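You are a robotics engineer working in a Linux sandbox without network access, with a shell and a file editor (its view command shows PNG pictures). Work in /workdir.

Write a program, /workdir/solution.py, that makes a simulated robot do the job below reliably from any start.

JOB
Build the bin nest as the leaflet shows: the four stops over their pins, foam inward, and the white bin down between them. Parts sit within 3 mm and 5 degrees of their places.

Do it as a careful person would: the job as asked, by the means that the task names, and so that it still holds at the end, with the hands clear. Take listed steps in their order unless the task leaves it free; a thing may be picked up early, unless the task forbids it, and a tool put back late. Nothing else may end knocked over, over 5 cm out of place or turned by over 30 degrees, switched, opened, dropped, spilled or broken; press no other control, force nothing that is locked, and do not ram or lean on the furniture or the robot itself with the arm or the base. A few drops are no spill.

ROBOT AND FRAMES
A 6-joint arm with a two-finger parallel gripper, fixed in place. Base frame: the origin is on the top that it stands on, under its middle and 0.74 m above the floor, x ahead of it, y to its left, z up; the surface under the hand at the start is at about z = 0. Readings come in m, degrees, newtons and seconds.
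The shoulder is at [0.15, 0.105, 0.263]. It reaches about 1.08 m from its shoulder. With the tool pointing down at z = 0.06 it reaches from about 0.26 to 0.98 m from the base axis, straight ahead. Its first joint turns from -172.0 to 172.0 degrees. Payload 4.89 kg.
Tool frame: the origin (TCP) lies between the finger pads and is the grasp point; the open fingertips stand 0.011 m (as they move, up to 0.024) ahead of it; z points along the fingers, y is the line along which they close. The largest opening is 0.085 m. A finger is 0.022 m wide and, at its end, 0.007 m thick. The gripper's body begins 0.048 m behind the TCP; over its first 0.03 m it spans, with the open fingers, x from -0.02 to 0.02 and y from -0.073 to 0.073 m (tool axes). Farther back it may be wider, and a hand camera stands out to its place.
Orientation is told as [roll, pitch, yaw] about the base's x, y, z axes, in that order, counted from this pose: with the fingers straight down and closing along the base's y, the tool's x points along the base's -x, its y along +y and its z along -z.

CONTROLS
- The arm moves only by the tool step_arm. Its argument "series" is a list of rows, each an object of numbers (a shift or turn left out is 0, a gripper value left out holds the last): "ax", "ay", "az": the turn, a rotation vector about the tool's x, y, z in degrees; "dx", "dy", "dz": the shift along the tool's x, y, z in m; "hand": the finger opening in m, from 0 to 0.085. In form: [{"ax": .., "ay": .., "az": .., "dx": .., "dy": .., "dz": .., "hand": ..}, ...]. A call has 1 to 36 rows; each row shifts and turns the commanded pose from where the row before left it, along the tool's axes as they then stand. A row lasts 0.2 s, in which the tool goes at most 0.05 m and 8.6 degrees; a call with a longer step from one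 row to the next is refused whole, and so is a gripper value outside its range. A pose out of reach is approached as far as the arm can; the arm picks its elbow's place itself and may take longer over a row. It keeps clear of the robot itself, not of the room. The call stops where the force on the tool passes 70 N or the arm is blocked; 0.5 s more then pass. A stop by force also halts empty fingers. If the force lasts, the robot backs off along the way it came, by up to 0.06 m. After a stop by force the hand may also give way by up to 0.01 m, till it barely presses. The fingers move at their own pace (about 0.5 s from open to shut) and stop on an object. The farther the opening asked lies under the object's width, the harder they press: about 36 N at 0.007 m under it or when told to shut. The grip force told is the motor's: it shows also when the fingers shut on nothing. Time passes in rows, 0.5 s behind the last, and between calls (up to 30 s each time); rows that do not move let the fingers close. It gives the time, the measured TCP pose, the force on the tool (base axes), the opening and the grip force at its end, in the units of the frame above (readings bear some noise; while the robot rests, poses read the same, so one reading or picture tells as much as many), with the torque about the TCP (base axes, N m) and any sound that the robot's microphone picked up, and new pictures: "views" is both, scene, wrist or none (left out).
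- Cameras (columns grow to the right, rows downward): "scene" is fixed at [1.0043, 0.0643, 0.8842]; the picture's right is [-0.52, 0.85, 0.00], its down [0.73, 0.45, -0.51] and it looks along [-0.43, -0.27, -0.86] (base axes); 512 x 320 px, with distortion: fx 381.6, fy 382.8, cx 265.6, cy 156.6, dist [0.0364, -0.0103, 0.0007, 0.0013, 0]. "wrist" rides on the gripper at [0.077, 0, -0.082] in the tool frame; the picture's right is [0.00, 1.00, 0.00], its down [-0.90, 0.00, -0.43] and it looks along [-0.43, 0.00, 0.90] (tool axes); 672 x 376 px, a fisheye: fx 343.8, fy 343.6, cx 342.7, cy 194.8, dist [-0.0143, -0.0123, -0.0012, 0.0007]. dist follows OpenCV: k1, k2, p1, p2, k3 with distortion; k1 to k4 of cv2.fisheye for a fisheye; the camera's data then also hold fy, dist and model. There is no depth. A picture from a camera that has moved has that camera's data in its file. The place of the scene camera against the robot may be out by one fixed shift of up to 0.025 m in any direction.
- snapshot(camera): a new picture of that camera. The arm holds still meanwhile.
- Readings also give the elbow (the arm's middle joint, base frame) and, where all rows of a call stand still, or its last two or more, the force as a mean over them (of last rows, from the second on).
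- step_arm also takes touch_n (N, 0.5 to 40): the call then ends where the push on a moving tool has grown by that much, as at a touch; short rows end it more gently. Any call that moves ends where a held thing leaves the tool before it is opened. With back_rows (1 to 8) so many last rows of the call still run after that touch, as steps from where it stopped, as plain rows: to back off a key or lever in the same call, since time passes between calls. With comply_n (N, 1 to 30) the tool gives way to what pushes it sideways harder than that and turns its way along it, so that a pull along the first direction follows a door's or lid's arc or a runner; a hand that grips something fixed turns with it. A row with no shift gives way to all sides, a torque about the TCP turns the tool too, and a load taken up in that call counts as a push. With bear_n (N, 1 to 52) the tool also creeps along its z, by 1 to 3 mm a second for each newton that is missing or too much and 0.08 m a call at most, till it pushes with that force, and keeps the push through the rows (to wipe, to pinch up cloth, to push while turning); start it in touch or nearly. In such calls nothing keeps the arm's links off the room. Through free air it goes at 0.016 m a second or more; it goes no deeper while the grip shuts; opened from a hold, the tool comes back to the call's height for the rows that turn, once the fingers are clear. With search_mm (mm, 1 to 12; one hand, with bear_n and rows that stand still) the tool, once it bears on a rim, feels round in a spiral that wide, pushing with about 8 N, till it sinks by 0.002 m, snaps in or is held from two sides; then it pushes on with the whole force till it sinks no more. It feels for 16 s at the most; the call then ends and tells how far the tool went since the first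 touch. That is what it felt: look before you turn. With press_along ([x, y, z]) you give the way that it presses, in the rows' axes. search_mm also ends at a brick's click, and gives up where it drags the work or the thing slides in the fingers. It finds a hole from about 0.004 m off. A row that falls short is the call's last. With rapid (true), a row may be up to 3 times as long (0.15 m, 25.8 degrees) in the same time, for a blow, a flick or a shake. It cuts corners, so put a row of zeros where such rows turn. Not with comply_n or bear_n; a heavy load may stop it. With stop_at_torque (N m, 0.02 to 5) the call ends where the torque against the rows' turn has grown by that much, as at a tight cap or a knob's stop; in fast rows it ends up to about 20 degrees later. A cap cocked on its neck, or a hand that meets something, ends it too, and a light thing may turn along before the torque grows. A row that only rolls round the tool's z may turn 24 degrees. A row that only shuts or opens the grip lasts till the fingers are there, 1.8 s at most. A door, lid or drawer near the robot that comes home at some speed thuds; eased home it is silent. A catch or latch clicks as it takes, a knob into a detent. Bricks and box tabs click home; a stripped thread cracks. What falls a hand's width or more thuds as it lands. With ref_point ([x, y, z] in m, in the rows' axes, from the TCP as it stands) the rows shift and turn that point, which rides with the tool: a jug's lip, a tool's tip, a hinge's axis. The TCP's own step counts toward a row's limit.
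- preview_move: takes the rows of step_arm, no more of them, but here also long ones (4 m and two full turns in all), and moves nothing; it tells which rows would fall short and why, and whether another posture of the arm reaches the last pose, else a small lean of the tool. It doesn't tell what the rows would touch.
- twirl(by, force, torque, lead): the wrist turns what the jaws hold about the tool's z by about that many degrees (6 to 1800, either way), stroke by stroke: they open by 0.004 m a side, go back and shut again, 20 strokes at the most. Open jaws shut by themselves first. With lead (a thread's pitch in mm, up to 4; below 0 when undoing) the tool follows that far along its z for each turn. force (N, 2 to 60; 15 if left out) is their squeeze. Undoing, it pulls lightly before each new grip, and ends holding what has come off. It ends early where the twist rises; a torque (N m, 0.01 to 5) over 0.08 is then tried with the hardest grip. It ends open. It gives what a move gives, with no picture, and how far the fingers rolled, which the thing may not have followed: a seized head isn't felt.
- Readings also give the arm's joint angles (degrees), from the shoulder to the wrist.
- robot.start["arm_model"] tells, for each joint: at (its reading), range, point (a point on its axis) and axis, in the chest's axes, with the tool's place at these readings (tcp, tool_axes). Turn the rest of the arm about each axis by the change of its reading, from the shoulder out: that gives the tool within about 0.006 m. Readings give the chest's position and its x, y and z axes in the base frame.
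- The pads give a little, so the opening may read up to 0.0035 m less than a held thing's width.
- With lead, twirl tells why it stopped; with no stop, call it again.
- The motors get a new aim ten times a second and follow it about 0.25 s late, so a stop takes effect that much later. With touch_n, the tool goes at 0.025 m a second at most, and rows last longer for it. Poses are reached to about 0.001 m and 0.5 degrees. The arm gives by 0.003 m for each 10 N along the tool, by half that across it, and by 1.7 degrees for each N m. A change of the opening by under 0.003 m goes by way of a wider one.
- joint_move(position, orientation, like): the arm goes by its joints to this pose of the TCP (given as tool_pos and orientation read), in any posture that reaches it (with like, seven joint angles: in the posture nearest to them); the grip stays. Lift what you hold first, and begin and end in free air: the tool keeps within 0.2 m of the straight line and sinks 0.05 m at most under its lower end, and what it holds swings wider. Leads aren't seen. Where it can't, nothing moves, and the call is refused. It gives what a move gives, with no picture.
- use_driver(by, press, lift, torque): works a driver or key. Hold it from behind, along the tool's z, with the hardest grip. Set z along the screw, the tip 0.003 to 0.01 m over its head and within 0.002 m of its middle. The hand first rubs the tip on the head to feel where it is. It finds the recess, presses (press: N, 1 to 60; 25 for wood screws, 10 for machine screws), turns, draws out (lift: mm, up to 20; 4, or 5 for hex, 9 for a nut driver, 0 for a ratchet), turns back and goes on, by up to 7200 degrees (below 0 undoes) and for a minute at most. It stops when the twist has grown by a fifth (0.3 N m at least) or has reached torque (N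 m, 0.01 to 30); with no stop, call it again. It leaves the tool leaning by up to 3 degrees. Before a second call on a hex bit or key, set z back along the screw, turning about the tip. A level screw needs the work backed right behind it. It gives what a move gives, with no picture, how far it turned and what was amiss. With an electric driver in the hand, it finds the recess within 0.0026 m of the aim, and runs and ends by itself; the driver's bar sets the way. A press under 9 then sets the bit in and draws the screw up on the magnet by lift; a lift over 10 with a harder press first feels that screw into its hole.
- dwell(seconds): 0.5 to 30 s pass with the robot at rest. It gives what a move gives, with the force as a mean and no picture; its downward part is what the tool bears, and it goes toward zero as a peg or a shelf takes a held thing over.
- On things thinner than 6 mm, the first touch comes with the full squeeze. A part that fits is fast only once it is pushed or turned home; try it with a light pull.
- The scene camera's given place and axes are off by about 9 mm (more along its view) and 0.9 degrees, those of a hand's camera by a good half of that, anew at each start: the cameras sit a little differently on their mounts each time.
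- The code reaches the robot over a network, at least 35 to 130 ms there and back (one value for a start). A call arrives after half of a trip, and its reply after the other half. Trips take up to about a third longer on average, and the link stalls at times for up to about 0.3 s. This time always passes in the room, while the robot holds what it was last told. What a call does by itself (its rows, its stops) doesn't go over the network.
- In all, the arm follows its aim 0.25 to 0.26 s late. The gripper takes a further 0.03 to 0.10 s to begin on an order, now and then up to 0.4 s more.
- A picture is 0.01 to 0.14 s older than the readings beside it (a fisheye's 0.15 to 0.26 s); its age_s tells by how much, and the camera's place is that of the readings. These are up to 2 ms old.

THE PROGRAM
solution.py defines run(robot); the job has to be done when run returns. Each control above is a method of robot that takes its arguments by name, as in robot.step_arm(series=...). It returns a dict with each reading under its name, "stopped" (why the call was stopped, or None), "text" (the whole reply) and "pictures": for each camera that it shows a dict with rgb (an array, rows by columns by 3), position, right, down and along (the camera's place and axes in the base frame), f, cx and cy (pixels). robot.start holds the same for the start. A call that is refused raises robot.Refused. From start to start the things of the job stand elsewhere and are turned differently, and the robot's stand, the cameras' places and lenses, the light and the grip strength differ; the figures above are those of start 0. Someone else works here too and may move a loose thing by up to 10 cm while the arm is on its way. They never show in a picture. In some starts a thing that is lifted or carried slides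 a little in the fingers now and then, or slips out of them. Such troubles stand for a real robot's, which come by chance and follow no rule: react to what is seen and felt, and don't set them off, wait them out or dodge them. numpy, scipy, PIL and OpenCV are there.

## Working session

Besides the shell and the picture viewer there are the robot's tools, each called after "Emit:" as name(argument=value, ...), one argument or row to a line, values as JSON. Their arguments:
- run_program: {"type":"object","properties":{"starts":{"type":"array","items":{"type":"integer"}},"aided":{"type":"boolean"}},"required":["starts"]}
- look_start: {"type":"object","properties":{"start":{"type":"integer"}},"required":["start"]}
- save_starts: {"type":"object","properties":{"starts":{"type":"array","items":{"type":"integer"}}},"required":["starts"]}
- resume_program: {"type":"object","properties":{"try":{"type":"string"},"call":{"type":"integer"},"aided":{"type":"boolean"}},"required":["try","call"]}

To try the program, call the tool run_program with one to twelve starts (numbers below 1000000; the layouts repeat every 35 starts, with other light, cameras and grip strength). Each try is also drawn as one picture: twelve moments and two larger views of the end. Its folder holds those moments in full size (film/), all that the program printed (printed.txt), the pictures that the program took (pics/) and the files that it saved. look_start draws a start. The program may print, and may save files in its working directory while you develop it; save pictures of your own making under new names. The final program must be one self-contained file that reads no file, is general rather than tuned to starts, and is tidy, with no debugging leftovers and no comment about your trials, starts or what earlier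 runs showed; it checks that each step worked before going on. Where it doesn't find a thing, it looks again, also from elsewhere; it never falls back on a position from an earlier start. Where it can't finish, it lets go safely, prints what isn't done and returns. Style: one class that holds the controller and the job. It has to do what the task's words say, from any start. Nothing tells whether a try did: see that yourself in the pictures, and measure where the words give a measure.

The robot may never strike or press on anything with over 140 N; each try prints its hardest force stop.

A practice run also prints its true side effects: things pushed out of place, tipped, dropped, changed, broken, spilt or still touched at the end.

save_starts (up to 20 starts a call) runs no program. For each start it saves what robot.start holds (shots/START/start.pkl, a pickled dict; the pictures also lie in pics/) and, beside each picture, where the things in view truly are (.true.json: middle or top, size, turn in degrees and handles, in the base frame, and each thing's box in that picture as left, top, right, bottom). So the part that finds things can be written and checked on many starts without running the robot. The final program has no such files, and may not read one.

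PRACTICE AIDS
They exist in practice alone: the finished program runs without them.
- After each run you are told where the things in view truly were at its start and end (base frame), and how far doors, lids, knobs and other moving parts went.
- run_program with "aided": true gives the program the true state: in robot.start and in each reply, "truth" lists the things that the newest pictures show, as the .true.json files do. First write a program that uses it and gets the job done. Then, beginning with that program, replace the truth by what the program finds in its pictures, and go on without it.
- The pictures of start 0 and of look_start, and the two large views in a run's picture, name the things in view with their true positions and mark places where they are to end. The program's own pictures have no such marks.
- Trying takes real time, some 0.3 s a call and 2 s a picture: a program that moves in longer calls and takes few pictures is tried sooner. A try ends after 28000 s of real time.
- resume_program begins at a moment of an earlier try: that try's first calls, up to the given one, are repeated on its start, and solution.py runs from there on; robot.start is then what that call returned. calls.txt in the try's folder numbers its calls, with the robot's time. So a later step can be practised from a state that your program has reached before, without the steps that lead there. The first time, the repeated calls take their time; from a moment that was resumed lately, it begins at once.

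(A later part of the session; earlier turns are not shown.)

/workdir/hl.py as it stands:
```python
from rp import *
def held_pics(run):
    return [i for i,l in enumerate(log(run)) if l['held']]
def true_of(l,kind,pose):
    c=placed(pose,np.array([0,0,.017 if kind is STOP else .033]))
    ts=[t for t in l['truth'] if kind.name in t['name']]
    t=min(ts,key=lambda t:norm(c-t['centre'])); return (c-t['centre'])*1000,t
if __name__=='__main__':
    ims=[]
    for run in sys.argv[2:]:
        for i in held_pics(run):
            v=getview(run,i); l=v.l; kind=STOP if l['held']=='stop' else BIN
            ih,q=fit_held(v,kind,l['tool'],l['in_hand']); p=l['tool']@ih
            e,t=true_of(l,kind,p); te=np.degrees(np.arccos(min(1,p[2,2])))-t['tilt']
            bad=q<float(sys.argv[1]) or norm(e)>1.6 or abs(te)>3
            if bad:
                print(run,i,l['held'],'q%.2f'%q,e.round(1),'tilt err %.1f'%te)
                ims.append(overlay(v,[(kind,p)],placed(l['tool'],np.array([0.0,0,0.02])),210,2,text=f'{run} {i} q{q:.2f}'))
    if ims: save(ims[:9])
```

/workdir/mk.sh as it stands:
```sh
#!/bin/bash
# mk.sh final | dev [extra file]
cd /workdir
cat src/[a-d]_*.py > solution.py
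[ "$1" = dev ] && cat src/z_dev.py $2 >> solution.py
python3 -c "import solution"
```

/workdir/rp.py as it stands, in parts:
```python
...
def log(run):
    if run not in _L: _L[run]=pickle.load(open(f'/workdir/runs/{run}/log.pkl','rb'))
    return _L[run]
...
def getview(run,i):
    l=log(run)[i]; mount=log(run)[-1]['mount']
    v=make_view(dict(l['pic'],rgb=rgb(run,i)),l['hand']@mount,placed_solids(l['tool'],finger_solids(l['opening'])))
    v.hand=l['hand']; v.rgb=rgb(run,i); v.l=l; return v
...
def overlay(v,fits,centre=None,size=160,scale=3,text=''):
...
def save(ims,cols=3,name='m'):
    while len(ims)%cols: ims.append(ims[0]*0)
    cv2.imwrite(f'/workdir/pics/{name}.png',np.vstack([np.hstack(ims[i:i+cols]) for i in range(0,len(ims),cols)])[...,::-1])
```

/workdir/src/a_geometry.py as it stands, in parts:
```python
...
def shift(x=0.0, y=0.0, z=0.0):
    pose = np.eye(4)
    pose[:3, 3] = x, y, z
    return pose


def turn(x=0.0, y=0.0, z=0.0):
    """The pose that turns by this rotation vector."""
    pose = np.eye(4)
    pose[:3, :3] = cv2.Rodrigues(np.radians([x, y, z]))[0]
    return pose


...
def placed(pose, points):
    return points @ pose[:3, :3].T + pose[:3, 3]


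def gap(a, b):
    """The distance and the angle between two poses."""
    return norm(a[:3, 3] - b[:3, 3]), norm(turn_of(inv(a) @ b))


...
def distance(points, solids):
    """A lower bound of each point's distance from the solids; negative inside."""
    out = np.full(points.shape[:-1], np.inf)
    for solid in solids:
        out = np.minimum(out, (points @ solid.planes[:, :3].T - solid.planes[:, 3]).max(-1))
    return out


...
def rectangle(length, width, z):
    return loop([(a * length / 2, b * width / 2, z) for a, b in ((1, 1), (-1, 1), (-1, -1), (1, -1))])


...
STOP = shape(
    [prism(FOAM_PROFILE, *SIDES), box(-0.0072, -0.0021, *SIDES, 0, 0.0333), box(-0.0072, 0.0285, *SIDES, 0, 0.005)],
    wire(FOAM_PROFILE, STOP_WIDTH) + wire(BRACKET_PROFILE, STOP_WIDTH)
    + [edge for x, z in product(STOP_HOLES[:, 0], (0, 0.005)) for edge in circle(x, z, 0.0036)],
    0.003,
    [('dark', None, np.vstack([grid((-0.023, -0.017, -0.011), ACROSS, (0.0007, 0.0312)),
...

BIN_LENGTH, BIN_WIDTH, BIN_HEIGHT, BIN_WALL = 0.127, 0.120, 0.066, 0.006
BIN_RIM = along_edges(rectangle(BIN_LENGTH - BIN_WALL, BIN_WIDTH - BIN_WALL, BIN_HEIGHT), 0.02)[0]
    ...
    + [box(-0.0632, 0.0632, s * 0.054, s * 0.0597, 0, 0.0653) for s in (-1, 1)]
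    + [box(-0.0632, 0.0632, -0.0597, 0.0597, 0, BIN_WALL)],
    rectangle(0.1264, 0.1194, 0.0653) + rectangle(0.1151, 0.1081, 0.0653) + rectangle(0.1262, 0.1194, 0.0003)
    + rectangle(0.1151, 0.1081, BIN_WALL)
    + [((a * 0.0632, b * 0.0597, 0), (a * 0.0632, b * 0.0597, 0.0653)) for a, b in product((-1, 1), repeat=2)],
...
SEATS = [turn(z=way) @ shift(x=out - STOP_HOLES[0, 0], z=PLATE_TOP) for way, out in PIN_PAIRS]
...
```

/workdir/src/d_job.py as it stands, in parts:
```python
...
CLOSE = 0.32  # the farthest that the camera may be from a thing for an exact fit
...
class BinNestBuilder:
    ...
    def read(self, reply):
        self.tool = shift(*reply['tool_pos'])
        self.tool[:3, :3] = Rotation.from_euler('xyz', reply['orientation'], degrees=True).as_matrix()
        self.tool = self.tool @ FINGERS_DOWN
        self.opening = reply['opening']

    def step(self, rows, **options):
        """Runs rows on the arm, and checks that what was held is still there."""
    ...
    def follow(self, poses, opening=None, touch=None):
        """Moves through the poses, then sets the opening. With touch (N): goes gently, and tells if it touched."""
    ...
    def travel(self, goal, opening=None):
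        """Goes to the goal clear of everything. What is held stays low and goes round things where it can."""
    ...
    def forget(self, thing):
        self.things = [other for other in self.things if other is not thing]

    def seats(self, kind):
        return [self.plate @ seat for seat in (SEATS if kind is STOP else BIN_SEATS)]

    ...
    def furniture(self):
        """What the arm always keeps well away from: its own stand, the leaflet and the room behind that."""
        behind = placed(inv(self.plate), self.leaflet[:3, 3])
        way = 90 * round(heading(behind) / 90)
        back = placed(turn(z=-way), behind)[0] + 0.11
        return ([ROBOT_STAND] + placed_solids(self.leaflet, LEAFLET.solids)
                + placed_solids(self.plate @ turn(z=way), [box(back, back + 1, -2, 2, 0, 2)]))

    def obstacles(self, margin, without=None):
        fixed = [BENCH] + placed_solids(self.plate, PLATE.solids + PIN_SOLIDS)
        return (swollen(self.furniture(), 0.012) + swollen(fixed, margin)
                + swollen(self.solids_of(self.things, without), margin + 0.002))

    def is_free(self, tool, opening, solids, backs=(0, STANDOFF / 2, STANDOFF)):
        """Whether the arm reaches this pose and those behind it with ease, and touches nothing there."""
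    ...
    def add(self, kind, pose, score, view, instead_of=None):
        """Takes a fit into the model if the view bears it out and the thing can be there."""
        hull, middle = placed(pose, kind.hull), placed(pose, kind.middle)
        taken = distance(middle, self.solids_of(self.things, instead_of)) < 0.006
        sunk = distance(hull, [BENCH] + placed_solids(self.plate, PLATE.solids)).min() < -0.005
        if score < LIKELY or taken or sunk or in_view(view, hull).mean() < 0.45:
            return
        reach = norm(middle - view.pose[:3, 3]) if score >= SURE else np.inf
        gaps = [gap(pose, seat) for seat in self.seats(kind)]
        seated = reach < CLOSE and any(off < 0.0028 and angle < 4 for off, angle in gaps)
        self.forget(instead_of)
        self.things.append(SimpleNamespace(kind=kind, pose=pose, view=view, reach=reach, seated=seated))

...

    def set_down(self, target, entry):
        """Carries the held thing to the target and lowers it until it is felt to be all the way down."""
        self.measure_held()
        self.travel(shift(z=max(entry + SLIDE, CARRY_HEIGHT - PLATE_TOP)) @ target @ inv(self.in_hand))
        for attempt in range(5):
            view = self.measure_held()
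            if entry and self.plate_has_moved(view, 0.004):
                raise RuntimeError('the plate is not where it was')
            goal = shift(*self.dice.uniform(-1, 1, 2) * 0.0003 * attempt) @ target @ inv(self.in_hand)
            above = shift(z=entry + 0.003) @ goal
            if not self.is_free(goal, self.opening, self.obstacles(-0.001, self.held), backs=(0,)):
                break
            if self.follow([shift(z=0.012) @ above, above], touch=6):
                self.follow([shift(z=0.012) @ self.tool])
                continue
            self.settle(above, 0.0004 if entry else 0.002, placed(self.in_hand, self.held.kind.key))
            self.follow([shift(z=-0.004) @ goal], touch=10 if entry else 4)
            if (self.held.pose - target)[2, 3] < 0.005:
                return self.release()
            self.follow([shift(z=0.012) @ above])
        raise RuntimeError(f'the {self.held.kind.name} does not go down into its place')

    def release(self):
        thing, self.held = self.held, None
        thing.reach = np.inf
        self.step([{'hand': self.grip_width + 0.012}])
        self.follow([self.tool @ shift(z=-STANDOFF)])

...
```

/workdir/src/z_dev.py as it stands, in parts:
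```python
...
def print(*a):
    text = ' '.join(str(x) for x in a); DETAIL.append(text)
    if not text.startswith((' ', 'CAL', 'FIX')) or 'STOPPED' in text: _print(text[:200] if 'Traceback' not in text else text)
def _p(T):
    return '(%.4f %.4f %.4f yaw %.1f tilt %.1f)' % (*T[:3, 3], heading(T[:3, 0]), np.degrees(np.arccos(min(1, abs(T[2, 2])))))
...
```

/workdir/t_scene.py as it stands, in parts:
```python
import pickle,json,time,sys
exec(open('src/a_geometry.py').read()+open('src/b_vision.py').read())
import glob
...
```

```bash
cd /workdir && python3 - <<'EOF'
p='src/a_geometry.py'; s=open(p).read()
s=s.replace("BIN_LENGTH, BIN_WIDTH, BIN_HEIGHT, BIN_WALL = 0.127, 0.120, 0.066, 0.006","BIN_LENGTH, BIN_WIDTH, BIN_HEIGHT, BIN_WALL, BIN_FLOOR = 0.127, 0.120, 0.066, 0.006, 0.0097")
s=s.replace("0.0597, 0, BIN_WALL)]","0.0597, 0, BIN_FLOOR)]").replace("rectangle(0.1151, 0.1081, BIN_WALL)","rectangle(0.1151, 0.1081, BIN_FLOOR)")
open(p,'w').write(s)
p='src/d_job.py'; s=open(p).read()
s=s.replace('''            self.follow([shift(z=-0.004) @ goal], touch=10 if entry else 4)
            if (self.held.pose - target)[2, 3] < 0.005:
                return self.release()
''','''            if self.lower(goal, 10 if entry else 4):
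                return self.release()
''')
s=s.replace('''    def set_down(self, target, entry):''','''    def lower(self, goal, force):
        """Lowers the held thing, anew if it lands off its middle. Tells whether it went all the way down."""
        key = placed(self.in_hand, self.held.kind.key)
        for attempt in range(5):
            if attempt:
                self.follow([shift(z=0.002) @ goal])
            self.follow([shift(z=-0.004) @ goal], touch=force)
            miss = placed(self.tool, key) - placed(goal, key)
            if miss[2] > 0.005 or norm(miss[:2]) < 0.001:
                break
        return miss[2] < 0.005

    def set_down(self, target, entry):''')
s=s.replace('''        gaps = [gap(pose, seat) for seat in self.seats(kind)]
        seated = reach < CLOSE and any(off < 0.0028 and angle < 4 for off, angle in gaps)
''','''        seated = reach < CLOSE and any(norm((pose - seat)[:2, 3]) < 0.0023 and abs((pose - seat)[2, 3]) < 0.003
                                       and gap(pose, seat)[1] < 4 for seat in self.seats(kind))
''')
open(p,'w').write(s)
EOF
cat > x_drop.py <<'EOF'
def prelude(b, P_STOP=0.6, P_BIN=1.0):
    rng = np.random.default_rng(int(b.robot.start['pictures']['scene']['rgb'].sum()) + SALT)
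    orig = b.set_down
    left = {'stop': N_STOP, 'bin': N_BIN}
    def set_down(target, entry):
        k = b.held.kind
        if not entry or not left[k.name] or rng.random() > (P_STOP if k is STOP else P_BIN):
            return orig(target, entry)
        left[k.name] -= 1
        for _ in range(500):
            if k is STOP:
                seat = SEATS[rng.integers(4)]
                xy = [placed(seat, np.array([0.01, 0, 0]))[:2] + rng.normal(0, 0.012, 2), rng.uniform(-0.16, 0.16, 2)][rng.integers(2)]
                rot = [turn(y=rng.uniform(-85, 85)), turn(x=rng.uniform(-60, 60)), turn(y=rng.uniform(-10, 10))][rng.choice(3, p=[.55, .2, .25])]
                pose = b.plate @ shift(*xy) @ turn(z=rng.uniform(0, 360)) @ rot
                low = 0.05
            else:
                r = rng.choice([0.012, 0.03, 0.06, 0.1, 0.15]); a = rng.uniform(0, 2 * np.pi)
                pose = b.plate @ shift(r * np.cos(a), r * np.sin(a)) @ turn(z=rng.choice([0, 180]) + rng.normal(0, 200 * r))
                low = 0.052
            pose = shift(z=low - placed(pose, k.hull)[:, 2].min()) @ pose
            goal = pose @ inv(b.in_hand)
            if b.is_free(goal, b.grip_width + 0.02, b.obstacles(0.004, b.held)) and distance(placed(pose, k.hull), b.furniture()).min() > 0.03: break
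        b.travel(goal)
        thing, b.held = b.held, None
        b.step([{'hand': b.grip_width + 0.02}] + [{'dx': 0.0}] * 4)
        b.lost_at = [placed(thing.pose, k.middle)]; b.forget(thing)
        raise RuntimeError('TEST DROP %s at call %d %s' % (k.name, b.calls, _p(inv(b.plate) @ pose)))
    b.set_down = set_down
EOF
echo "SALT, N_STOP, N_BIN = 0, 2, 2" > x_p.py; ./mk.sh dev "x_drop.py x_p.py"; python3 hl.py 0.55 012_start7 012_start10 012_start8 011_start2 011_start1
```

```text
(no output)
```

Emit:
run_program(
  starts=[17,18,19,20,21],
  aided=true,
)

```text
start 17: the program ran to its end; ended at 3717 s after 1080 calls; force stops 0; side effects: none; picture: runs/014_start17/film.png
truly, at the start (base frame, m): padded stop middle [0.789, -0.214, 0.017], turned -171.0 degrees; padded stop middle [0.914, -0.221, 0.017], turned -100.0 degrees; padded stop middle [0.811, -0.282, 0.017], turned 143.0 degrees; padded stop middle [0.334, -0.164, 0.017], turned 1.0 degrees; empty parts bin middle [0.269, -0.346, 0.033], turned -139.0 degrees; nest plate middle [0.55, -0.29, 0.012], turned 180.0 degrees
truly, at the end (base frame, m): padded stop middle [0.55, -0.2, 0.029], turned 90.0 degrees; padded stop middle [0.55, -0.379, 0.029], turned -90.0 degrees; padded stop middle [0.643, -0.29, 0.029], turned 0.0 degrees; padded stop middle [0.457, -0.289, 0.029], turned -178.0 degrees; empty parts bin middle [0.411, -0.336, 0.06], turned -19.0 degrees; nest plate middle [0.55, -0.29, 0.012], turned 180.0 degrees
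Setback: TEST DROP stop at call 22 (0.0206 0.0540 0.0510 yaw 105.7 tilt 3.3).
Setback: TEST DROP stop at call 84 (-0.0680 0.0449 0.0518 yaw 143.9 tilt 5.1).
Setback: TEST DROP bin at call 137 (-0.1411 -0.0510 0.0520 yaw 166.9 tilt 0.0).
Setback: no loose bin is to be seen.
Setback: no loose bin is to be seen.
Setback: no loose bin is to be seen.
Setback: no loose bin is to be seen.
Setback: no loose bin is to be seen.
Setback: no loose bin is to be seen.
Setback: no loose bin is to be seen.
Setback: no loose bin is to be seen.
Setback: no loose bin is to be seen.
Setback: no loose bin is to be seen.
Setback: no loose bin is to be seen.
Setback: no loose bin is to be seen.
Setback: no loose bin is to be seen.
Setback: no loose bin is to be seen.
Setback: no loose bin is to be seen.
Setback: no loose bin is to be seen.
Setback: no loose bin is to be seen.
Setback: no loose bin is to be seen.
Setback: no loose bin is to be seen.
Setback: no loose bin is to be seen.
Setback: no loose bin is to be seen.
Setback: no loose bin is to be seen.
Setback: no loose bin is to be seen.
Setback: no loose bin is to be seen.
Setback: no loose bin is to be seen.
Setback: no loose bin is to be seen.
Setback: no loose bin is to be seen.
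Setback: no loose bin is to be seen.
Setback: no loose bin is to be seen.
Setback: no loose bin is to be seen.
Setback: no loose bin is to be seen.
Setback: no loose bin is to be seen.
Setback: no loose bin is to be seen.
Setback: no loose bin is to be seen.
Setback: no loose bin is to be seen.
Setback: no loose bin is to be seen.
Setback: no loose bin is to be seen.
Setback: no loose bin is to be seen.
Setback: no loose bin is to be seen.
Setback: no loose bin is to be seen.
Setback: the bin is not where it was.
Setback: no loose bin is to be seen.
Setback: no loose bin is to be seen.
Setback: no loose bin is to be seen.
Setback: no loose bin is to be seen.
Not done: the bin is not in the nest.
END calls 1080 pics 431 t=3717 cpu 624

start 18: the program ran to its end; ended at 3578 s after 993 calls; force stops 0; side effects: none; picture: runs/014_start18/film.png
truly, at the start (base frame, m): padded stop middle [0.263, -0.352, 0.017], turned -59.0 degrees; padded stop middle [0.315, -0.268, 0.017], turned 137.0 degrees; padded stop middle [0.35, -0.344, 0.017], turned 20.0 degrees; padded stop middle [0.159, -0.777, 0.017], turned 49.0 degrees; empty parts bin middle [0.363, -0.845, 0.033], turned -111.0 degrees; nest plate middle [0.29, -0.55, 0.012], turned -90.0 degrees; leaflet middle [0.591, -0.435, 0.133], turned -79.0 degrees
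truly, at the end (base frame, m): padded stop middle [0.29, -0.643, 0.029], turned -90.0 degrees; padded stop middle [0.2, -0.55, 0.029], turned 180.0 degrees; padded stop middle [0.379, -0.55, 0.029], turned 0.0 degrees; empty parts bin middle [0.268, -0.501, 0.079], turned 74.0 degrees; nest plate middle [0.29, -0.55, 0.012], turned -90.0 degrees
Setback: TEST DROP stop at call 24 (-0.0947 -0.0336 0.0513 yaw 0.6 tilt 4.0).
Setback: TEST DROP stop at call 90 (0.0973 0.0004 0.0506 yaw -58.9 tilt 1.2).
Setback: TEST DROP bin at call 173 (0.0543 0.0256 0.0520 yaw 164.9 tilt 0.0).
Setback: no loose stop is to be seen.
Setback: no loose stop is to be seen.
Setback: there is no clear way to go.
Setback: no loose stop is to be seen.
Setback: no loose stop is to be seen.
Setback: no loose stop is to be seen.
Setback: no loose stop is to be seen.
Setback: the stop is not where it was.
Setback: no loose stop is to be seen.
Setback: no loose stop is to be seen.
Setback: the stop is not where it was.
Setback: no loose stop is to be seen.
Setback: no loose stop is to be seen.
Setback: no loose stop is to be seen.
Setback: no loose stop is to be seen.
Setback: no loose stop is to be seen.
Setback: no loose stop is to be seen.
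Setback: no loose stop is to be seen.
Setback: no loose stop is to be seen.
Setback: no loose stop is to be seen.
Setback: no loose stop is to be seen.
Setback: no loose stop is to be seen.
Setback: the hand finds no way to take the stop.
Setback: the stop is not where it was.
Setback: no loose stop is to be seen.
Setback: no loose stop is to be seen.
Setback: there is no clear way to go.
Setback: no loose stop is to be seen.
Setback: the stop is not where it was.
Setback: no loose stop is to be seen.
Setback: no loose stop is to be seen.
Setback: no loose stop is to be seen.
Setback: no loose stop is to be seen.
Setback: no loose stop is to be seen.
Setback: no loose stop is to be seen.
Setback: the stop is not where it was.
Setback: the stop is not where it was.
Setback: no loose stop is to be seen.
Setback: the stop is not where it was.
Setback: no loose stop is to be seen.
Setback: no loose stop is to be seen.
Setback: the camera cannot get there.
Setback: no loose stop is to be seen.
Not done: only 3 of the four stops are on their pins and the bin is not in the nest.
END calls 993 pics 386 t=3578 cpu 762

start 19: the program ran to its end; ended at 3919 s after 1118 calls; force stops 0; side effects: none; picture: runs/014_start19/film.png
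truly, at the start (base frame, m): padded stop middle [0.716, -0.094, 0.017], turned -22.0 degrees; padded stop middle [0.88, -0.201, 0.017], turned -46.0 degrees; padded stop middle [0.768, -0.329, 0.017], turned 155.0 degrees; padded stop middle [0.333, -0.221, 0.017], turned -28.0 degrees; empty parts bin middle [0.283, -0.342, 0.033], turned -168.0 degrees
truly, at the end (base frame, m): padded stop middle [0.551, -0.2, 0.029], turned 90.0 degrees; padded stop middle [0.644, -0.289, 0.029], turned -1.0 degrees; padded stop middle [0.458, -0.29, 0.029], turned 179.0 degrees; empty parts bin middle [0.573, -0.283, 0.073], turned -3.0 degrees; nest plate middle [0.551, -0.29, 0.012], turned 180.0 degrees
Setback: TEST DROP stop at call 24 (0.0861 -0.0175 0.0675 yaw -176.6 tilt 39.1).
Setback: the stop is not where it was.
Setback: TEST DROP stop at call 81 (0.0658 0.1480 0.0715 yaw 146.8 tilt 48.9).
Setback: TEST DROP bin at call 165 (0.0291 0.0075 0.0520 yaw -179.6 tilt 0.0).
Setback: no loose stop is to be seen.
Setback: the stop is not where it was.
Setback: no loose stop is to be seen.
Setback: no loose stop is to be seen.
Setback: no loose stop is to be seen.
Setback: no loose stop is to be seen.
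Setback: no loose stop is to be seen.
Setback: no loose stop is to be seen.
Setback: the camera cannot get there.
Setback: no loose stop is to be seen.
Setback: no loose stop is to be seen.
Setback: no loose stop is to be seen.
Setback: no loose stop is to be seen.
Setback: no loose stop is to be seen.
Setback: no loose stop is to be seen.
Setback: no loose stop is to be seen.
Setback: no loose stop is to be seen.
Setback: no loose stop is to be seen.
Setback: no loose stop is to be seen.
Setback: no loose stop is to be seen.
Setback: no loose stop is to be seen.
Setback: no loose stop is to be seen.
Setback: no loose stop is to be seen.
Setback: the camera cannot get there.
Setback: no loose stop is to be seen.
Setback: no loose stop is to be seen.
Setback: no loose stop is to be seen.
Setback: the stop is not where it was.
Setback: the arm fell short: it did not follow.
Setback: no loose stop is to be seen.
Setback: no loose stop is to be seen.
Setback: the stop is not where it was.
Setback: no loose stop is to be seen.
Setback: no loose stop is to be seen.
Setback: no loose stop is to be seen.
Setback: no loose stop is to be seen.
Setback: no loose stop is to be seen.
Setback: no loose stop is to be seen.
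Setback: no loose stop is to be seen.
Setback: no loose stop is to be seen.
Setback: no loose stop is to be seen.
Setback: no loose stop is to be seen.
Setback: no loose stop is to be seen.
Setback: no loose stop is to be seen.
Not done: only 3 of the four stops are on their pins and the bin is not in the nest.
END calls 1118 pics 444 t=3918 cpu 686

start 20: the program ran to its end; ended at 3544 s after 1002 calls; force stops 0; side effects: none; picture: runs/014_start20/film.png
truly, at the start (base frame, m): padded stop middle [0.318, -0.133, 0.017], turned 7.0 degrees; padded stop middle [0.361, -0.061, 0.017], turned 48.0 degrees; padded stop middle [0.459, 0.026, 0.017], turned -79.0 degrees; padded stop middle [0.565, -0.431, 0.017], turned 96.0 degrees; empty parts bin middle [0.84, -0.385, 0.033], turned -40.0 degrees; nest plate middle [0.594, -0.184, 0.012], turned -45.0 degrees; leaflet middle [0.797, -0.025, 0.133], turned -45.0 degrees
truly, at the end (base frame, m): padded stop middle [0.657, -0.12, 0.029], turned 43.0 degrees; padded stop middle [0.659, -0.249, 0.029], turned -46.0 degrees; padded stop middle [0.531, -0.247, 0.029], turned -135.0 degrees; padded stop middle [0.528, -0.119, 0.029], turned 134.0 degrees; empty parts bin middle [0.707, -0.178, 0.061], turned 36.0 degrees; nest plate middle [0.594, -0.184, 0.012], turned -45.0 degrees; leaflet middle [0.797, -0.025, 0.133], turned -45.0 degrees
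   STOPPED 51 stopped in row 10: the held thing left the tool; the commanded pose is now the measured one [0.3, 0.0, 0.2]
Setback: the stop slipped out of the fingers.
Setback: TEST DROP stop at call 106 (0.0922 -0.0103 0.0512 yaw 80.1 tilt 3.8).
Setback: the stop is not where it was.
Setback: TEST DROP bin at call 166 (-0.0301 -0.0519 0.0520 yaw 175.8 tilt 0.0).
Setback: no loose stop is to be seen.
Setback: no loose stop is to be seen.
Setback: no loose stop is to be seen.
Setback: no loose stop is to be seen.
Setback: no loose stop is to be seen.
Setback: no loose stop is to be seen.
Setback: no loose stop is to be seen.
Setback: no loose stop is to be seen.
Setback: no loose stop is to be seen.
Setback: no loose stop is to be seen.
Setback: no loose stop is to be seen.
Setback: no loose stop is to be seen.
Setback: there is no clear way to go.
Setback: no loose stop is to be seen.
Setback: no loose stop is to be seen.
Setback: no loose stop is to be seen.
Setback: no loose stop is to be seen.
Setback: no loose stop is to be seen.
Setback: no loose stop is to be seen.
Setback: no loose stop is to be seen.
Setback: no loose stop is to be seen.
Setback: the stop is not where it was.
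Setback: no loose stop is to be seen.
Setback: no loose stop is to be seen.
Setback: no loose stop is to be seen.
Setback: the stop is not where it was.
Setback: no loose stop is to be seen.
Setback: no loose stop is to be seen.
Setback: no loose stop is to be seen.
Setback: no loose stop is to be seen.
Setback: no loose stop is to be seen.
Setback: no loose stop is to be seen.
Setback: no loose stop is to be seen.
Setback: the stop is not where it was.
Setback: the stop is not where it was.
Setback: the stop is not where it was.
Setback: the stop is not where it was.
Setback: no loose stop is to be seen.
Setback: no loose stop is to be seen.
Setback: no loose stop is to be seen.
Setback: no loose stop is to be seen.
Not done: only 3 of the four stops are on their pins and the bin is not in the nest.
END calls 1002 pics 392 t=3544 cpu 719

start 21: the program ran to its end; ended at 3346 s after 951 calls; force stops 0; side effects: none; picture: runs/014_start21/film.png
truly, at the start (base frame, m): padded stop middle [0.653, -0.006, 0.017], turned -130.0 degrees; padded stop middle [0.863, -0.193, 0.017], turned 16.0 degrees; padded stop middle [0.757, -0.219, 0.017], turned 145.0 degrees; padded stop middle [0.406, -0.012, 0.017], turned -10.0 degrees; empty parts bin middle [0.298, -0.229, 0.033], turned -155.0 degrees
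truly, at the end (base frame, m): padded stop middle [0.643, -0.191, 0.029], turned 1.0 degrees; padded stop middle [0.55, -0.279, 0.029], turned -90.0 degrees; padded stop middle [0.55, -0.101, 0.029], turned 91.0 degrees; padded stop middle [0.457, -0.19, 0.029], turned -180.0 degrees; empty parts bin middle [0.694, -0.156, 0.059], turned 138.0 degrees; nest plate middle [0.55, -0.19, 0.012], turned 180.0 degrees; leaflet middle [0.499, -0.463, 0.133], turned -175.0 degrees
Setback: TEST DROP stop at call 24 (-0.1233 0.0016 0.0528 yaw 153.9 tilt 11.2).
Setback: TEST DROP stop at call 80 (-0.0989 0.0015 0.0530 yaw -94.1 tilt 6.0).
Setback: the arm fell short: it did not follow.
Setback: the arm fell short: it did not follow.
Setback: the arm fell short: it did not follow.
Setback: the arm fell short: it did not follow.
Setback: TEST DROP bin at call 177 (0.1429 0.0457 0.0520 yaw -28.4 tilt 0.0).
Setback: no loose bin is to be seen.
Setback: no loose bin is to be seen.
Setback: no loose bin is to be seen.
Setback: no loose bin is to be seen.
Setback: no loose bin is to be seen.
Setback: no loose bin is to be seen.
Setback: no loose bin is to be seen.
Setback: no loose bin is to be seen.
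Setback: no loose bin is to be seen.
Setback: no loose bin is to be seen.
Setback: no loose bin is to be seen.
Setback: no loose bin is to be seen.
Setback: no loose bin is to be seen.
Setback: no loose bin is to be seen.
Setback: no loose bin is to be seen.
Setback: no loose bin is to be seen.
Setback: no loose bin is to be seen.
Setback: no loose bin is to be seen.
Setback: no loose bin is to be seen.
Setback: no loose bin is to be seen.
Setback: no loose bin is to be seen.
Setback: no loose bin is to be seen.
Setback: no loose bin is to be seen.
Setback: no loose bin is to be seen.
Setback: no loose bin is to be seen.
Setback: no loose bin is to be seen.
Setback: no loose bin is to be seen.
Setback: no loose bin is to be seen.
Setback: no loose bin is to be seen.
Setback: no loose bin is to be seen.
Setback: no loose bin is to be seen.
Setback: no loose bin is to be seen.
Setback: no loose bin is to be seen.
Setback: no loose bin is to be seen.
Setback: no loose bin is to be seen.
Setback: no loose bin is to be seen.
Setback: no loose bin is to be seen.
Not done: the bin is not in the nest.
END calls 951 pics 366 t=3346 cpu 653
```

```bash
cd /workdir && cat > v7.py <<'EOF'
from hl import *
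ims=[]
for s in (17,18,19,20,21):
    run=f'014_start{s}'; i=[i for i in held_pics(run) if log(run)[i]['held']=='bin'][-1]+1
    v=getview(run,i); print(run,i,[t for t in v.l['truth'] if 'bin' in t['name']])
    ims.append(overlay(v,[],scale=1,text=f'{run} {i}'))
save(ims,2)
EOF
python3 v7.py
```

```text
Traceback (most recent call last):
  File "/workdir/v7.py", line 4, in <module>
    run=f'014_start{s}'; i=[i for i in held_pics(run) if log(run)[i]['held']=='bin'][-1]+1
                           ~~~~~~~~~~~~~~~~~~~~~~~~~~~~~~~~~~~~~~~~~~~~~~~~~~~~~~~~~^^^^
IndexError: list index out of range
```

View /workdir/pics/m.png

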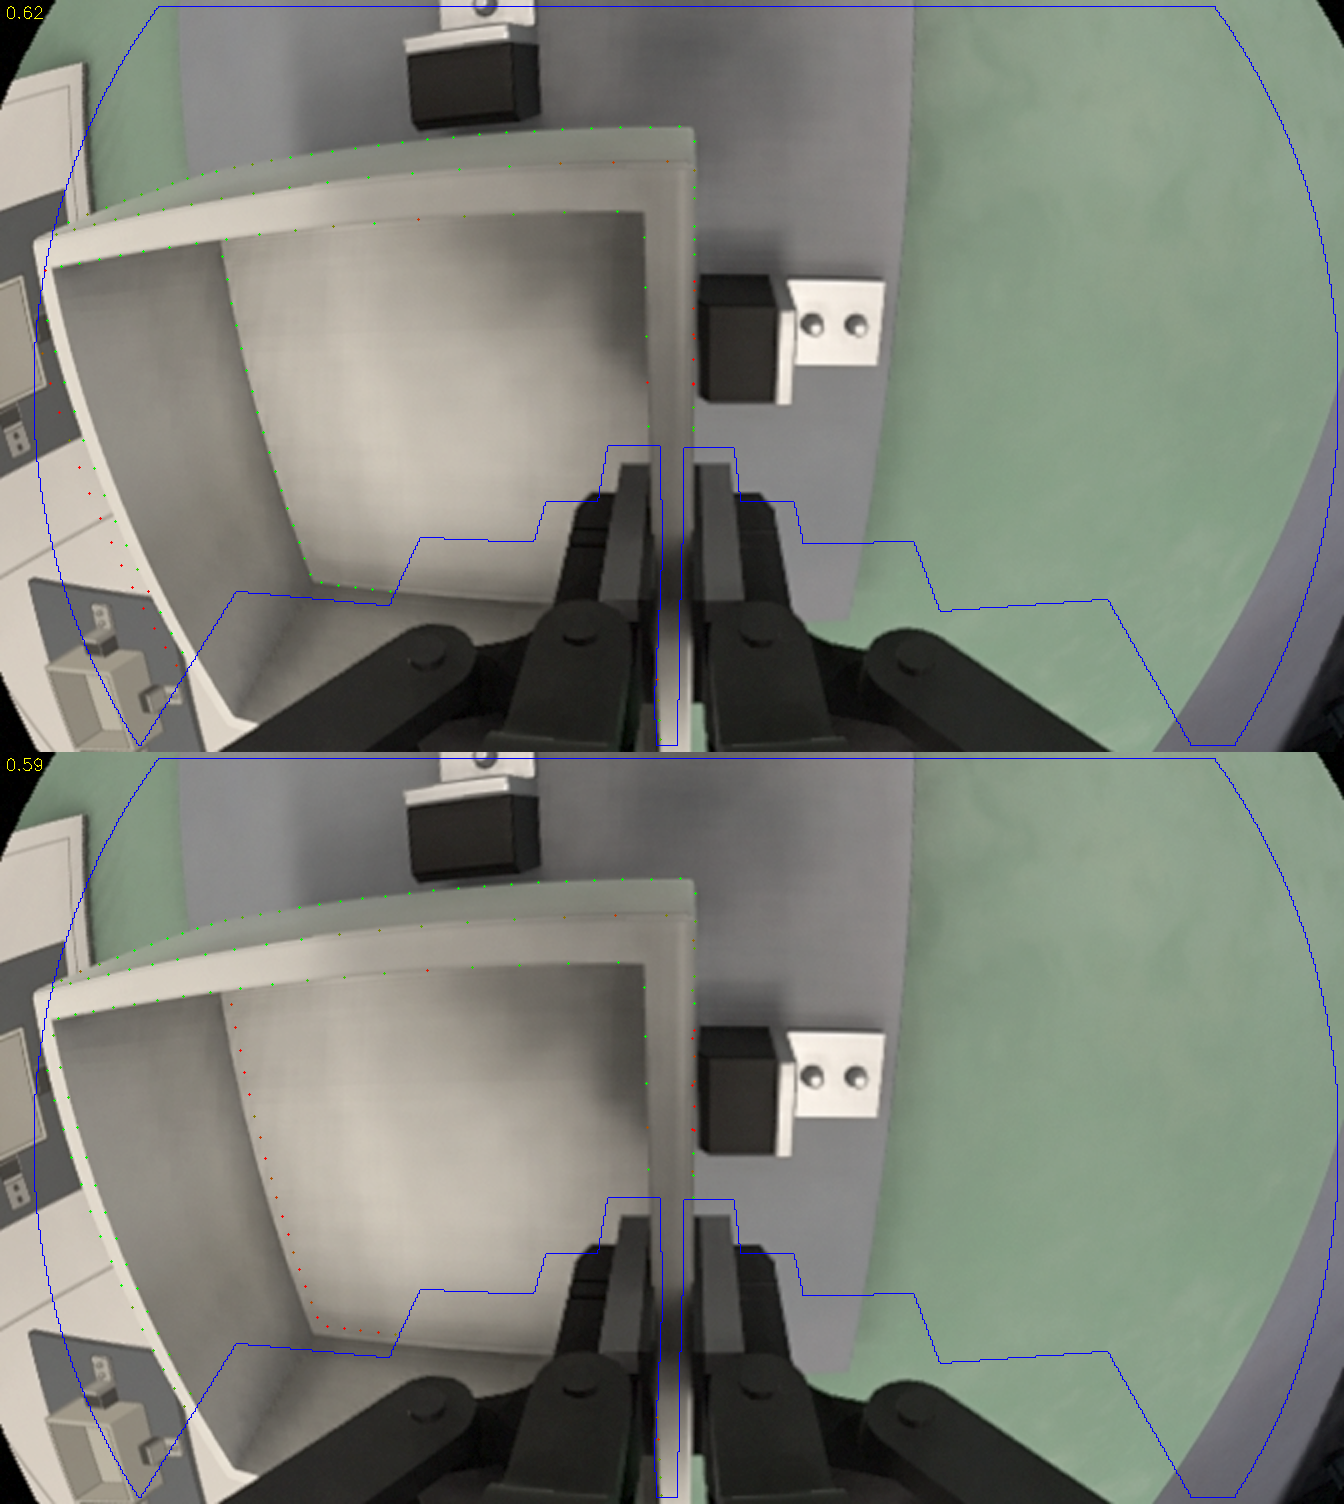

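```bash
cd /workdir && ls runs/014_start17/pics/*.png | wc -l; ls runs/014_start17/pics | sort -n | sed -n '1,4p;$p'; cat > v7.py <<'EOF'
from hl import *
import re
def after_drop(run):
    c=int(re.findall(r'TEST DROP bin at call (\d+)',open(f'runs/{run}/detail.txt').read())[0])
    return [i for i,l in enumerate(log(run)) if l['call']>c]
if __name__=='__main__':
  ims=[]
  for s in (17,18,19,20,21):
    run=f'014_start{s}'; i=after_drop(run)[0]
    v=getview(run,i); print(run,i,[t for t in v.l['truth'] if 'bin' in t['name']])
    ims.append(overlay(v,[],scale=1,text=f'{run} {i}'))
  save(ims,2)
EOF
python3 v7.py && echo ok
```

```text
433
000_scene.json
000_scene.png
000_wrist.json
000_wrist.png
1160_wrist.png
014_start17 27 [{'name': 'empty parts bin', 'centre': [0.411, -0.336, 0.06], 'size': [0.127, 0.12, 0.066], 'yaw': -19.0, 'tilt': 21, 'foot_top_z': [0.0, 0.12]}]
014_start18 34 [{'name': 'empty parts bin', 'centre': [0.268, -0.501, 0.079], 'size': [0.127, 0.12, 0.066], 'yaw': 74.0, 'tilt': 10, 'foot_top_z': [0.031, 0.127]}]
014_start19 36 [{'name': 'empty parts bin', 'centre': [0.573, -0.283, 0.073], 'size': [0.127, 0.12, 0.066], 'yaw': -3.0, 'tilt': 20, 'foot_top_z': [0.012, 0.133]}]
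014_start20 40 [{'name': 'empty parts bin', 'centre': [0.652, -0.17, 0.079], 'size': [0.127, 0.12, 0.066], 'yaw': 131.0, 'tilt': 0, 'foot_top_z': [0.046, 0.112]}]
014_start21 40 [{'name': 'empty parts bin', 'centre': [0.694, -0.156, 0.059], 'size': [0.127, 0.12, 0.066], 'yaw': 138.0, 'tilt': 22, 'foot_top_z': [0.0, 0.118]}]
ok
```

View /workdir/pics/m.png

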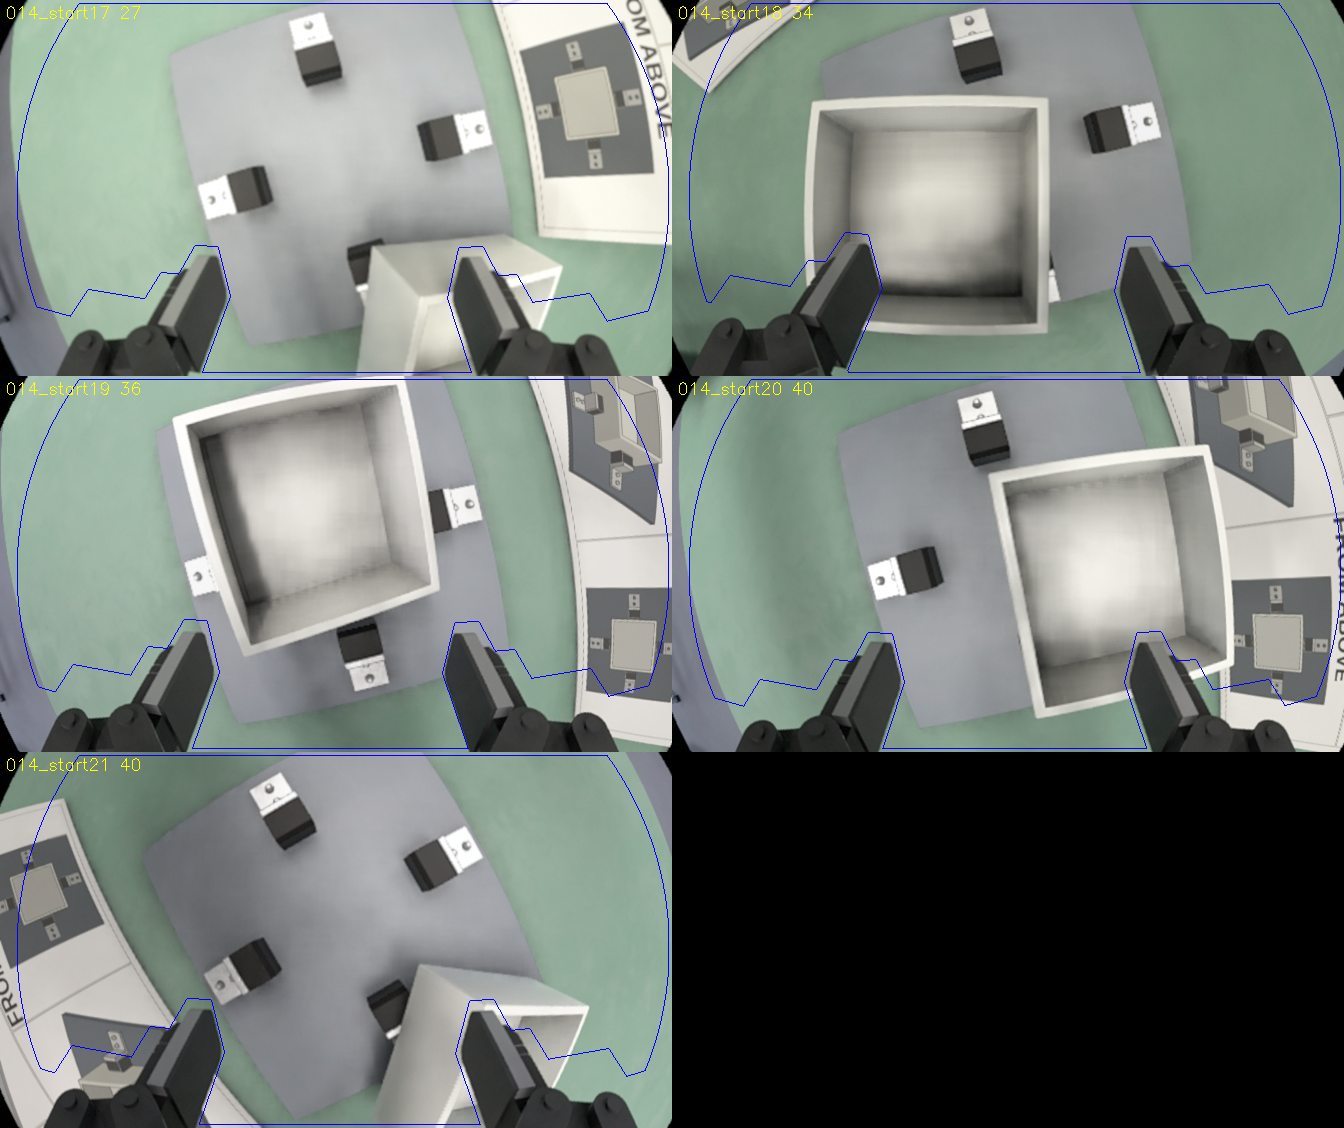

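```bash
cd /workdir && python3 - <<'EOF'
from v7 import *
for s in (17,18,19,20,21):
    run=f'014_start{s}'; last=None
    for i in after_drop(run):
        t=[(t['centre'],t['yaw'],t['tilt']) for t in log(run)[i]['truth'] if 'bin' in t['name']]
        if t and (last is None or norm(np.array(t[0][0])-last[0][0])>0.003): print(run,i,t,_p if 0 else log(run)[i]['tool'][:3,3].round(3)); last=t
EOF
grep -v "rej\|SEATED\|plate n1" runs/014_start21/detail.txt | grep -B6 -A3 "fell short" | cut -c1-190 | head -50
```

```text
014_start17 27 [([0.411, -0.336, 0.06], -19.0, 21)] [ 0.509 -0.277  0.172]
014_start18 34 [([0.268, -0.501, 0.079], 74.0, 10)] [ 0.25  -0.541  0.173]
014_start19 36 [([0.573, -0.283, 0.073], -3.0, 20)] [ 0.51  -0.28   0.172]
014_start20 40 [([0.652, -0.17, 0.079], 131.0, 0)] [ 0.616 -0.222  0.171]
014_start20 353 [([0.707, -0.169, 0.062], 58.0, 19)] [ 0.66  -0.252  0.117]
014_start20 354 [([0.707, -0.178, 0.061], 36.0, 17)] [0.165 0.331 0.136]
014_start21 40 [([0.694, -0.156, 0.059], 138.0, 22)] [ 0.587 -0.211  0.173]
    add bin pic 19 q0.71 d0.38 upright (0.2902 -0.2330 -0.0001 yaw 24.7 tilt 0.9)  ERR 0.4 0.6 -0.1 yaw -0.3 (true tilt 0)
    add stop pic 19 q0.72 d0.26 right side (0.4443 -0.1721 0.0310 yaw -81.4 tilt 89.8)  ERR -0.5 0.4 -1.1 yaw 0.6 (true tilt 90)
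  plan cost 327 grip 53 w0.0265 back 0.0180 open 0.052 tool (0.4151 -0.1593 0.0442 yaw -166.3 tilt 23.5) roll -66 -> (0.4789 -0.1159 0.0120 yaw -20.0 tilt 0.0) entry 0.000 [2.8s]
 pic 20 call 87 t=219 tool (0.3900 -0.1574 0.1082 yaw -164.8 tilt 23.5)
    add stop pic 20 q0.66 d0.19 right side (0.4450 -0.1722 0.0322 yaw -82.5 tilt 89.7)  ERR 0.1 0.6 0.1 yaw -0.5 (true tilt 90)
  plan cost 325 grip 53 w0.0265 back 0.0180 open 0.052 tool (0.4161 -0.1589 0.0454 yaw -167.5 tilt 23.6) roll -64 -> (0.4789 -0.1159 0.0120 yaw -20.0 tilt 0.0) entry 0.000 [2.9s]
Setback: the arm fell short: it did not follow.
 pic 21 call 92 t=231 tool (0.5707 -0.1521 0.1728 yaw -120.0 tilt 20.0)
    add stop pic 21 q0.73 d0.26 right side (0.4442 -0.1722 0.0309 yaw -81.3 tilt 89.8)  ERR -0.6 0.3 -1.1 yaw 0.7 (true tilt 90)
  plan cost 325 grip 53 w0.0265 back 0.0180 open 0.052 tool (0.4151 -0.1593 0.0441 yaw -166.2 tilt 23.3) roll -66 -> (0.4789 -0.1159 0.0120 yaw -20.0 tilt 0.0) entry 0.000 [2.8s]
 pic 22 call 95 t=240 tool (0.3903 -0.1550 0.1088 yaw -165.2 tilt 23.1)
    add stop pic 22 q0.73 d0.19 right side (0.4448 -0.1723 0.0322 yaw -82.2 tilt 89.3)  ERR -0.1 0.4 -0.0 yaw -0.2 (true tilt 90)
  plan cost 326 grip 53 w0.0265 back 0.0180 open 0.052 tool (0.4156 -0.1592 0.0452 yaw -167.1 tilt 23.9) roll -65 -> (0.4789 -0.1159 0.0120 yaw -20.0 tilt 0.0) entry 0.000 [3.3s]
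Setback: the arm fell short: it did not follow.
 pic 23 call 100 t=252 tool (0.5731 -0.1522 0.1704 yaw -120.2 tilt 19.9)
    add stop pic 23 q0.71 d0.26 right side (0.4443 -0.1720 0.0310 yaw -81.4 tilt 89.9)  ERR -0.5 0.4 -0.9 yaw 0.6 (true tilt 90)
  plan cost 325 grip 53 w0.0265 back 0.0180 open 0.052 tool (0.4152 -0.1592 0.0443 yaw -166.4 tilt 23.3) roll -66 -> (0.4789 -0.1159 0.0120 yaw -20.0 tilt 0.0) entry 0.000 [3.7s]
 pic 24 call 103 t=263 tool (0.3887 -0.1565 0.1106 yaw -165.7 tilt 23.3)
    add stop pic 24 q0.68 d0.19 right side (0.4452 -0.1722 0.0321 yaw -82.0 tilt 89.3)  ERR 0.4 0.3 -0.1 yaw 0.0 (true tilt 90)
  plan cost 326 grip 53 w0.0265 back 0.0180 open 0.052 tool (0.4161 -0.1593 0.0452 yaw -167.0 tilt 23.9) roll -65 -> (0.4789 -0.1159 0.0120 yaw -20.0 tilt 0.0) entry 0.000 [3.4s]
Setback: the arm fell short: it did not follow.
Setback: the arm fell short: it did not follow.
 pic 25 call 108 t=275 tool (0.5789 -0.1598 0.1718 yaw -135.3 tilt 19.8)
    add stop pic 25 q0.73 d0.26 right side (0.4442 -0.1721 0.0312 yaw -81.3 tilt 89.9)  ERR -0.6 0.4 -0.9 yaw 0.7 (true tilt 90)
  plan cost 325 grip 53 w0.0265 back 0.0180 open 0.052 tool (0.4150 -0.1593 0.0444 yaw -166.2 tilt 23.5) roll -66 -> (0.4789 -0.1159 0.0120 yaw -20.0 tilt 0.0) entry 0.000 [2.8s]
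```

```bash
cd /workdir && sed -n 85,93p runs/014_start21/calls.txt | cut -c1-400; grep -v "rej\|SEATED\|plate n1" runs/014_start21/detail.txt | grep -A22 "pic 25 call" | cut -c1-190; grep -v "rej\|SEATED\|plate n1" runs/014_start19/detail.txt | grep -B6 "fell short" | cut -c1-190
```

```text
85 217.2 s step_arm
86 218.2 s step_arm
87 219.3 s step_arm
88 224.1 s step_arm
89 225.1 s step_arm
90 228.7 s step_arm
91 229.7 s step_arm
92 230.9 s step_arm
93 238.2 s step_arm
 pic 25 call 108 t=275 tool (0.5789 -0.1598 0.1718 yaw -135.3 tilt 19.8)
    add stop pic 25 q0.73 d0.26 right side (0.4442 -0.1721 0.0312 yaw -81.3 tilt 89.9)  ERR -0.6 0.4 -0.9 yaw 0.7 (true tilt 90)
  plan cost 325 grip 53 w0.0265 back 0.0180 open 0.052 tool (0.4150 -0.1593 0.0444 yaw -166.2 tilt 23.5) roll -66 -> (0.4789 -0.1159 0.0120 yaw -20.0 tilt 0.0) entry 0.000 [2.8s]
 pic 26 call 111 t=284 tool (0.3892 -0.1570 0.1096 yaw -165.4 tilt 23.2)
    add stop pic 26 q0.67 d0.19 right side (0.4453 -0.1721 0.0322 yaw -82.6 tilt 88.7)  ERR 0.4 0.7 -0.1 yaw -0.6 (true tilt 90)
  plan cost 337 grip 53 w0.0265 back 0.0180 open 0.052 tool (0.4164 -0.1604 0.0451 yaw -167.4 tilt 23.4) roll -68 -> (0.4789 -0.1159 0.0120 yaw -20.0 tilt 0.0) entry 0.000 [3.4s]
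  grasped call 115 opening 0.0266
 pic 27 call 116 t=296 tool (0.4155 -0.1608 0.0626 yaw -167.3 tilt 23.6)
    held q0.69 moved [ 0.36  0.25 -3.2 ] turn [0.1 0.7 0.5] ERR 0.1 0.6 -0.1 yaw 0.1 (true tilt 90)
 pic 28 call 118 t=304 tool (0.4711 -0.0983 0.0755 yaw -109.1 tilt 66.7)
    held q0.73 moved [ 0.2  -0.1  -0.28] turn [ 0.4  0.1 -0.1] ERR -0.4 1.0 0.0 yaw 0.2 (true tilt 0)
  NOTOUCH call 119 off [-1.1 -0.6 -0.8] [0.7, 0.3, -1.2]
  TOUCH call 120 off [-0.8 -0.3  4.1] [-0.2, 0.0, 1.3]
  released call 122
 pic 29 call 125 t=317 tool (0.5940 -0.1792 0.1701 yaw -164.8 tilt 20.3)
    add stop pic 29 q0.73 d0.28 upright (0.4782 -0.1169 0.0122 yaw -20.0 tilt 0.8)  ERR 0.0 0.3 0.2 yaw 0.0 (true tilt 1)
  plan cost 11 grip 0 w0.0284 back 0.0115 open 0.054 tool (0.4685 -0.1133 0.0391 yaw -20.0 tilt 0.8) roll 166 -> (0.6435 -0.1898 0.0120 yaw 0.0 tilt 0.0) entry 0.012 [0.2s]
 pic 30 call 129 t=328 tool (0.4672 -0.1132 0.1086 yaw -20.0 tilt 1.0)
    add stop pic 30 q0.68 d0.18 upright (0.4783 -0.1169 0.0125 yaw -20.1 tilt 1.4)  ERR -0.1 0.3 0.5 yaw -0.1 (true tilt 1)
  plan cost 6 grip 0 w0.0284 back 0.0115 open 0.054 tool (0.4682 -0.1132 0.0392 yaw -20.1 tilt 1.4) roll 166 -> (0.6435 -0.1898 0.0120 yaw 0.0 tilt 0.0) entry 0.012 [0.2s]
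  grasped call 133 opening 0.0294
 pic 31 call 134 t=337 tool (0.4685 -0.1121 0.0575 yaw -20.0 tilt 1.6)
    held q0.77 moved [0.51 0.33 0.1 ] turn [-0.1  0.1  0.3] ERR -0.5 0.1 0.6 yaw -0.3 (true tilt 1)
 pic 301 call 785 t=2684 tool (0.2644 -0.4577 0.1696 yaw -30.0 tilt 0.2)
 pic 302 call 788 t=2695 tool (0.8467 -0.4341 0.1705 yaw 104.6 tilt 0.4)
 pic 303 call 790 t=2702 tool (0.5577 -0.4372 0.1694 yaw 60.3 tilt 0.3)
 pic 304 call 792 t=2710 tool (0.2624 -0.1190 0.1689 yaw 45.2 tilt 0.1)
 pic 305 call 795 t=2720 tool (0.8606 -0.1171 0.1711 yaw 44.9 tilt 0.5)
 pic 306 call 797 t=2727 tool (0.5631 -0.1228 0.1712 yaw 30.3 tilt 0.1)
Setback: the arm fell short: it did not follow.
```

```bash
cd /workdir && cat > solution.py <<'EOF'
def run(robot):
    print(robot.start['joint_angles'] if 'joint_angles' in robot.start else list(robot.start))
    r = robot.preview_move(series=[{'dz': 0.025}, {'dz': 0.045}])
    print({k: v for k, v in r.items() if k != 'truth'})
    print(robot.step_arm(series=[{'dz': 0.025, 'ax': 0.1, 'az': -1.5}])['text'])
    print(robot.step_arm(series=[{'dz': 0.005}])['text'])
EOF
```

```text
(no output)
```

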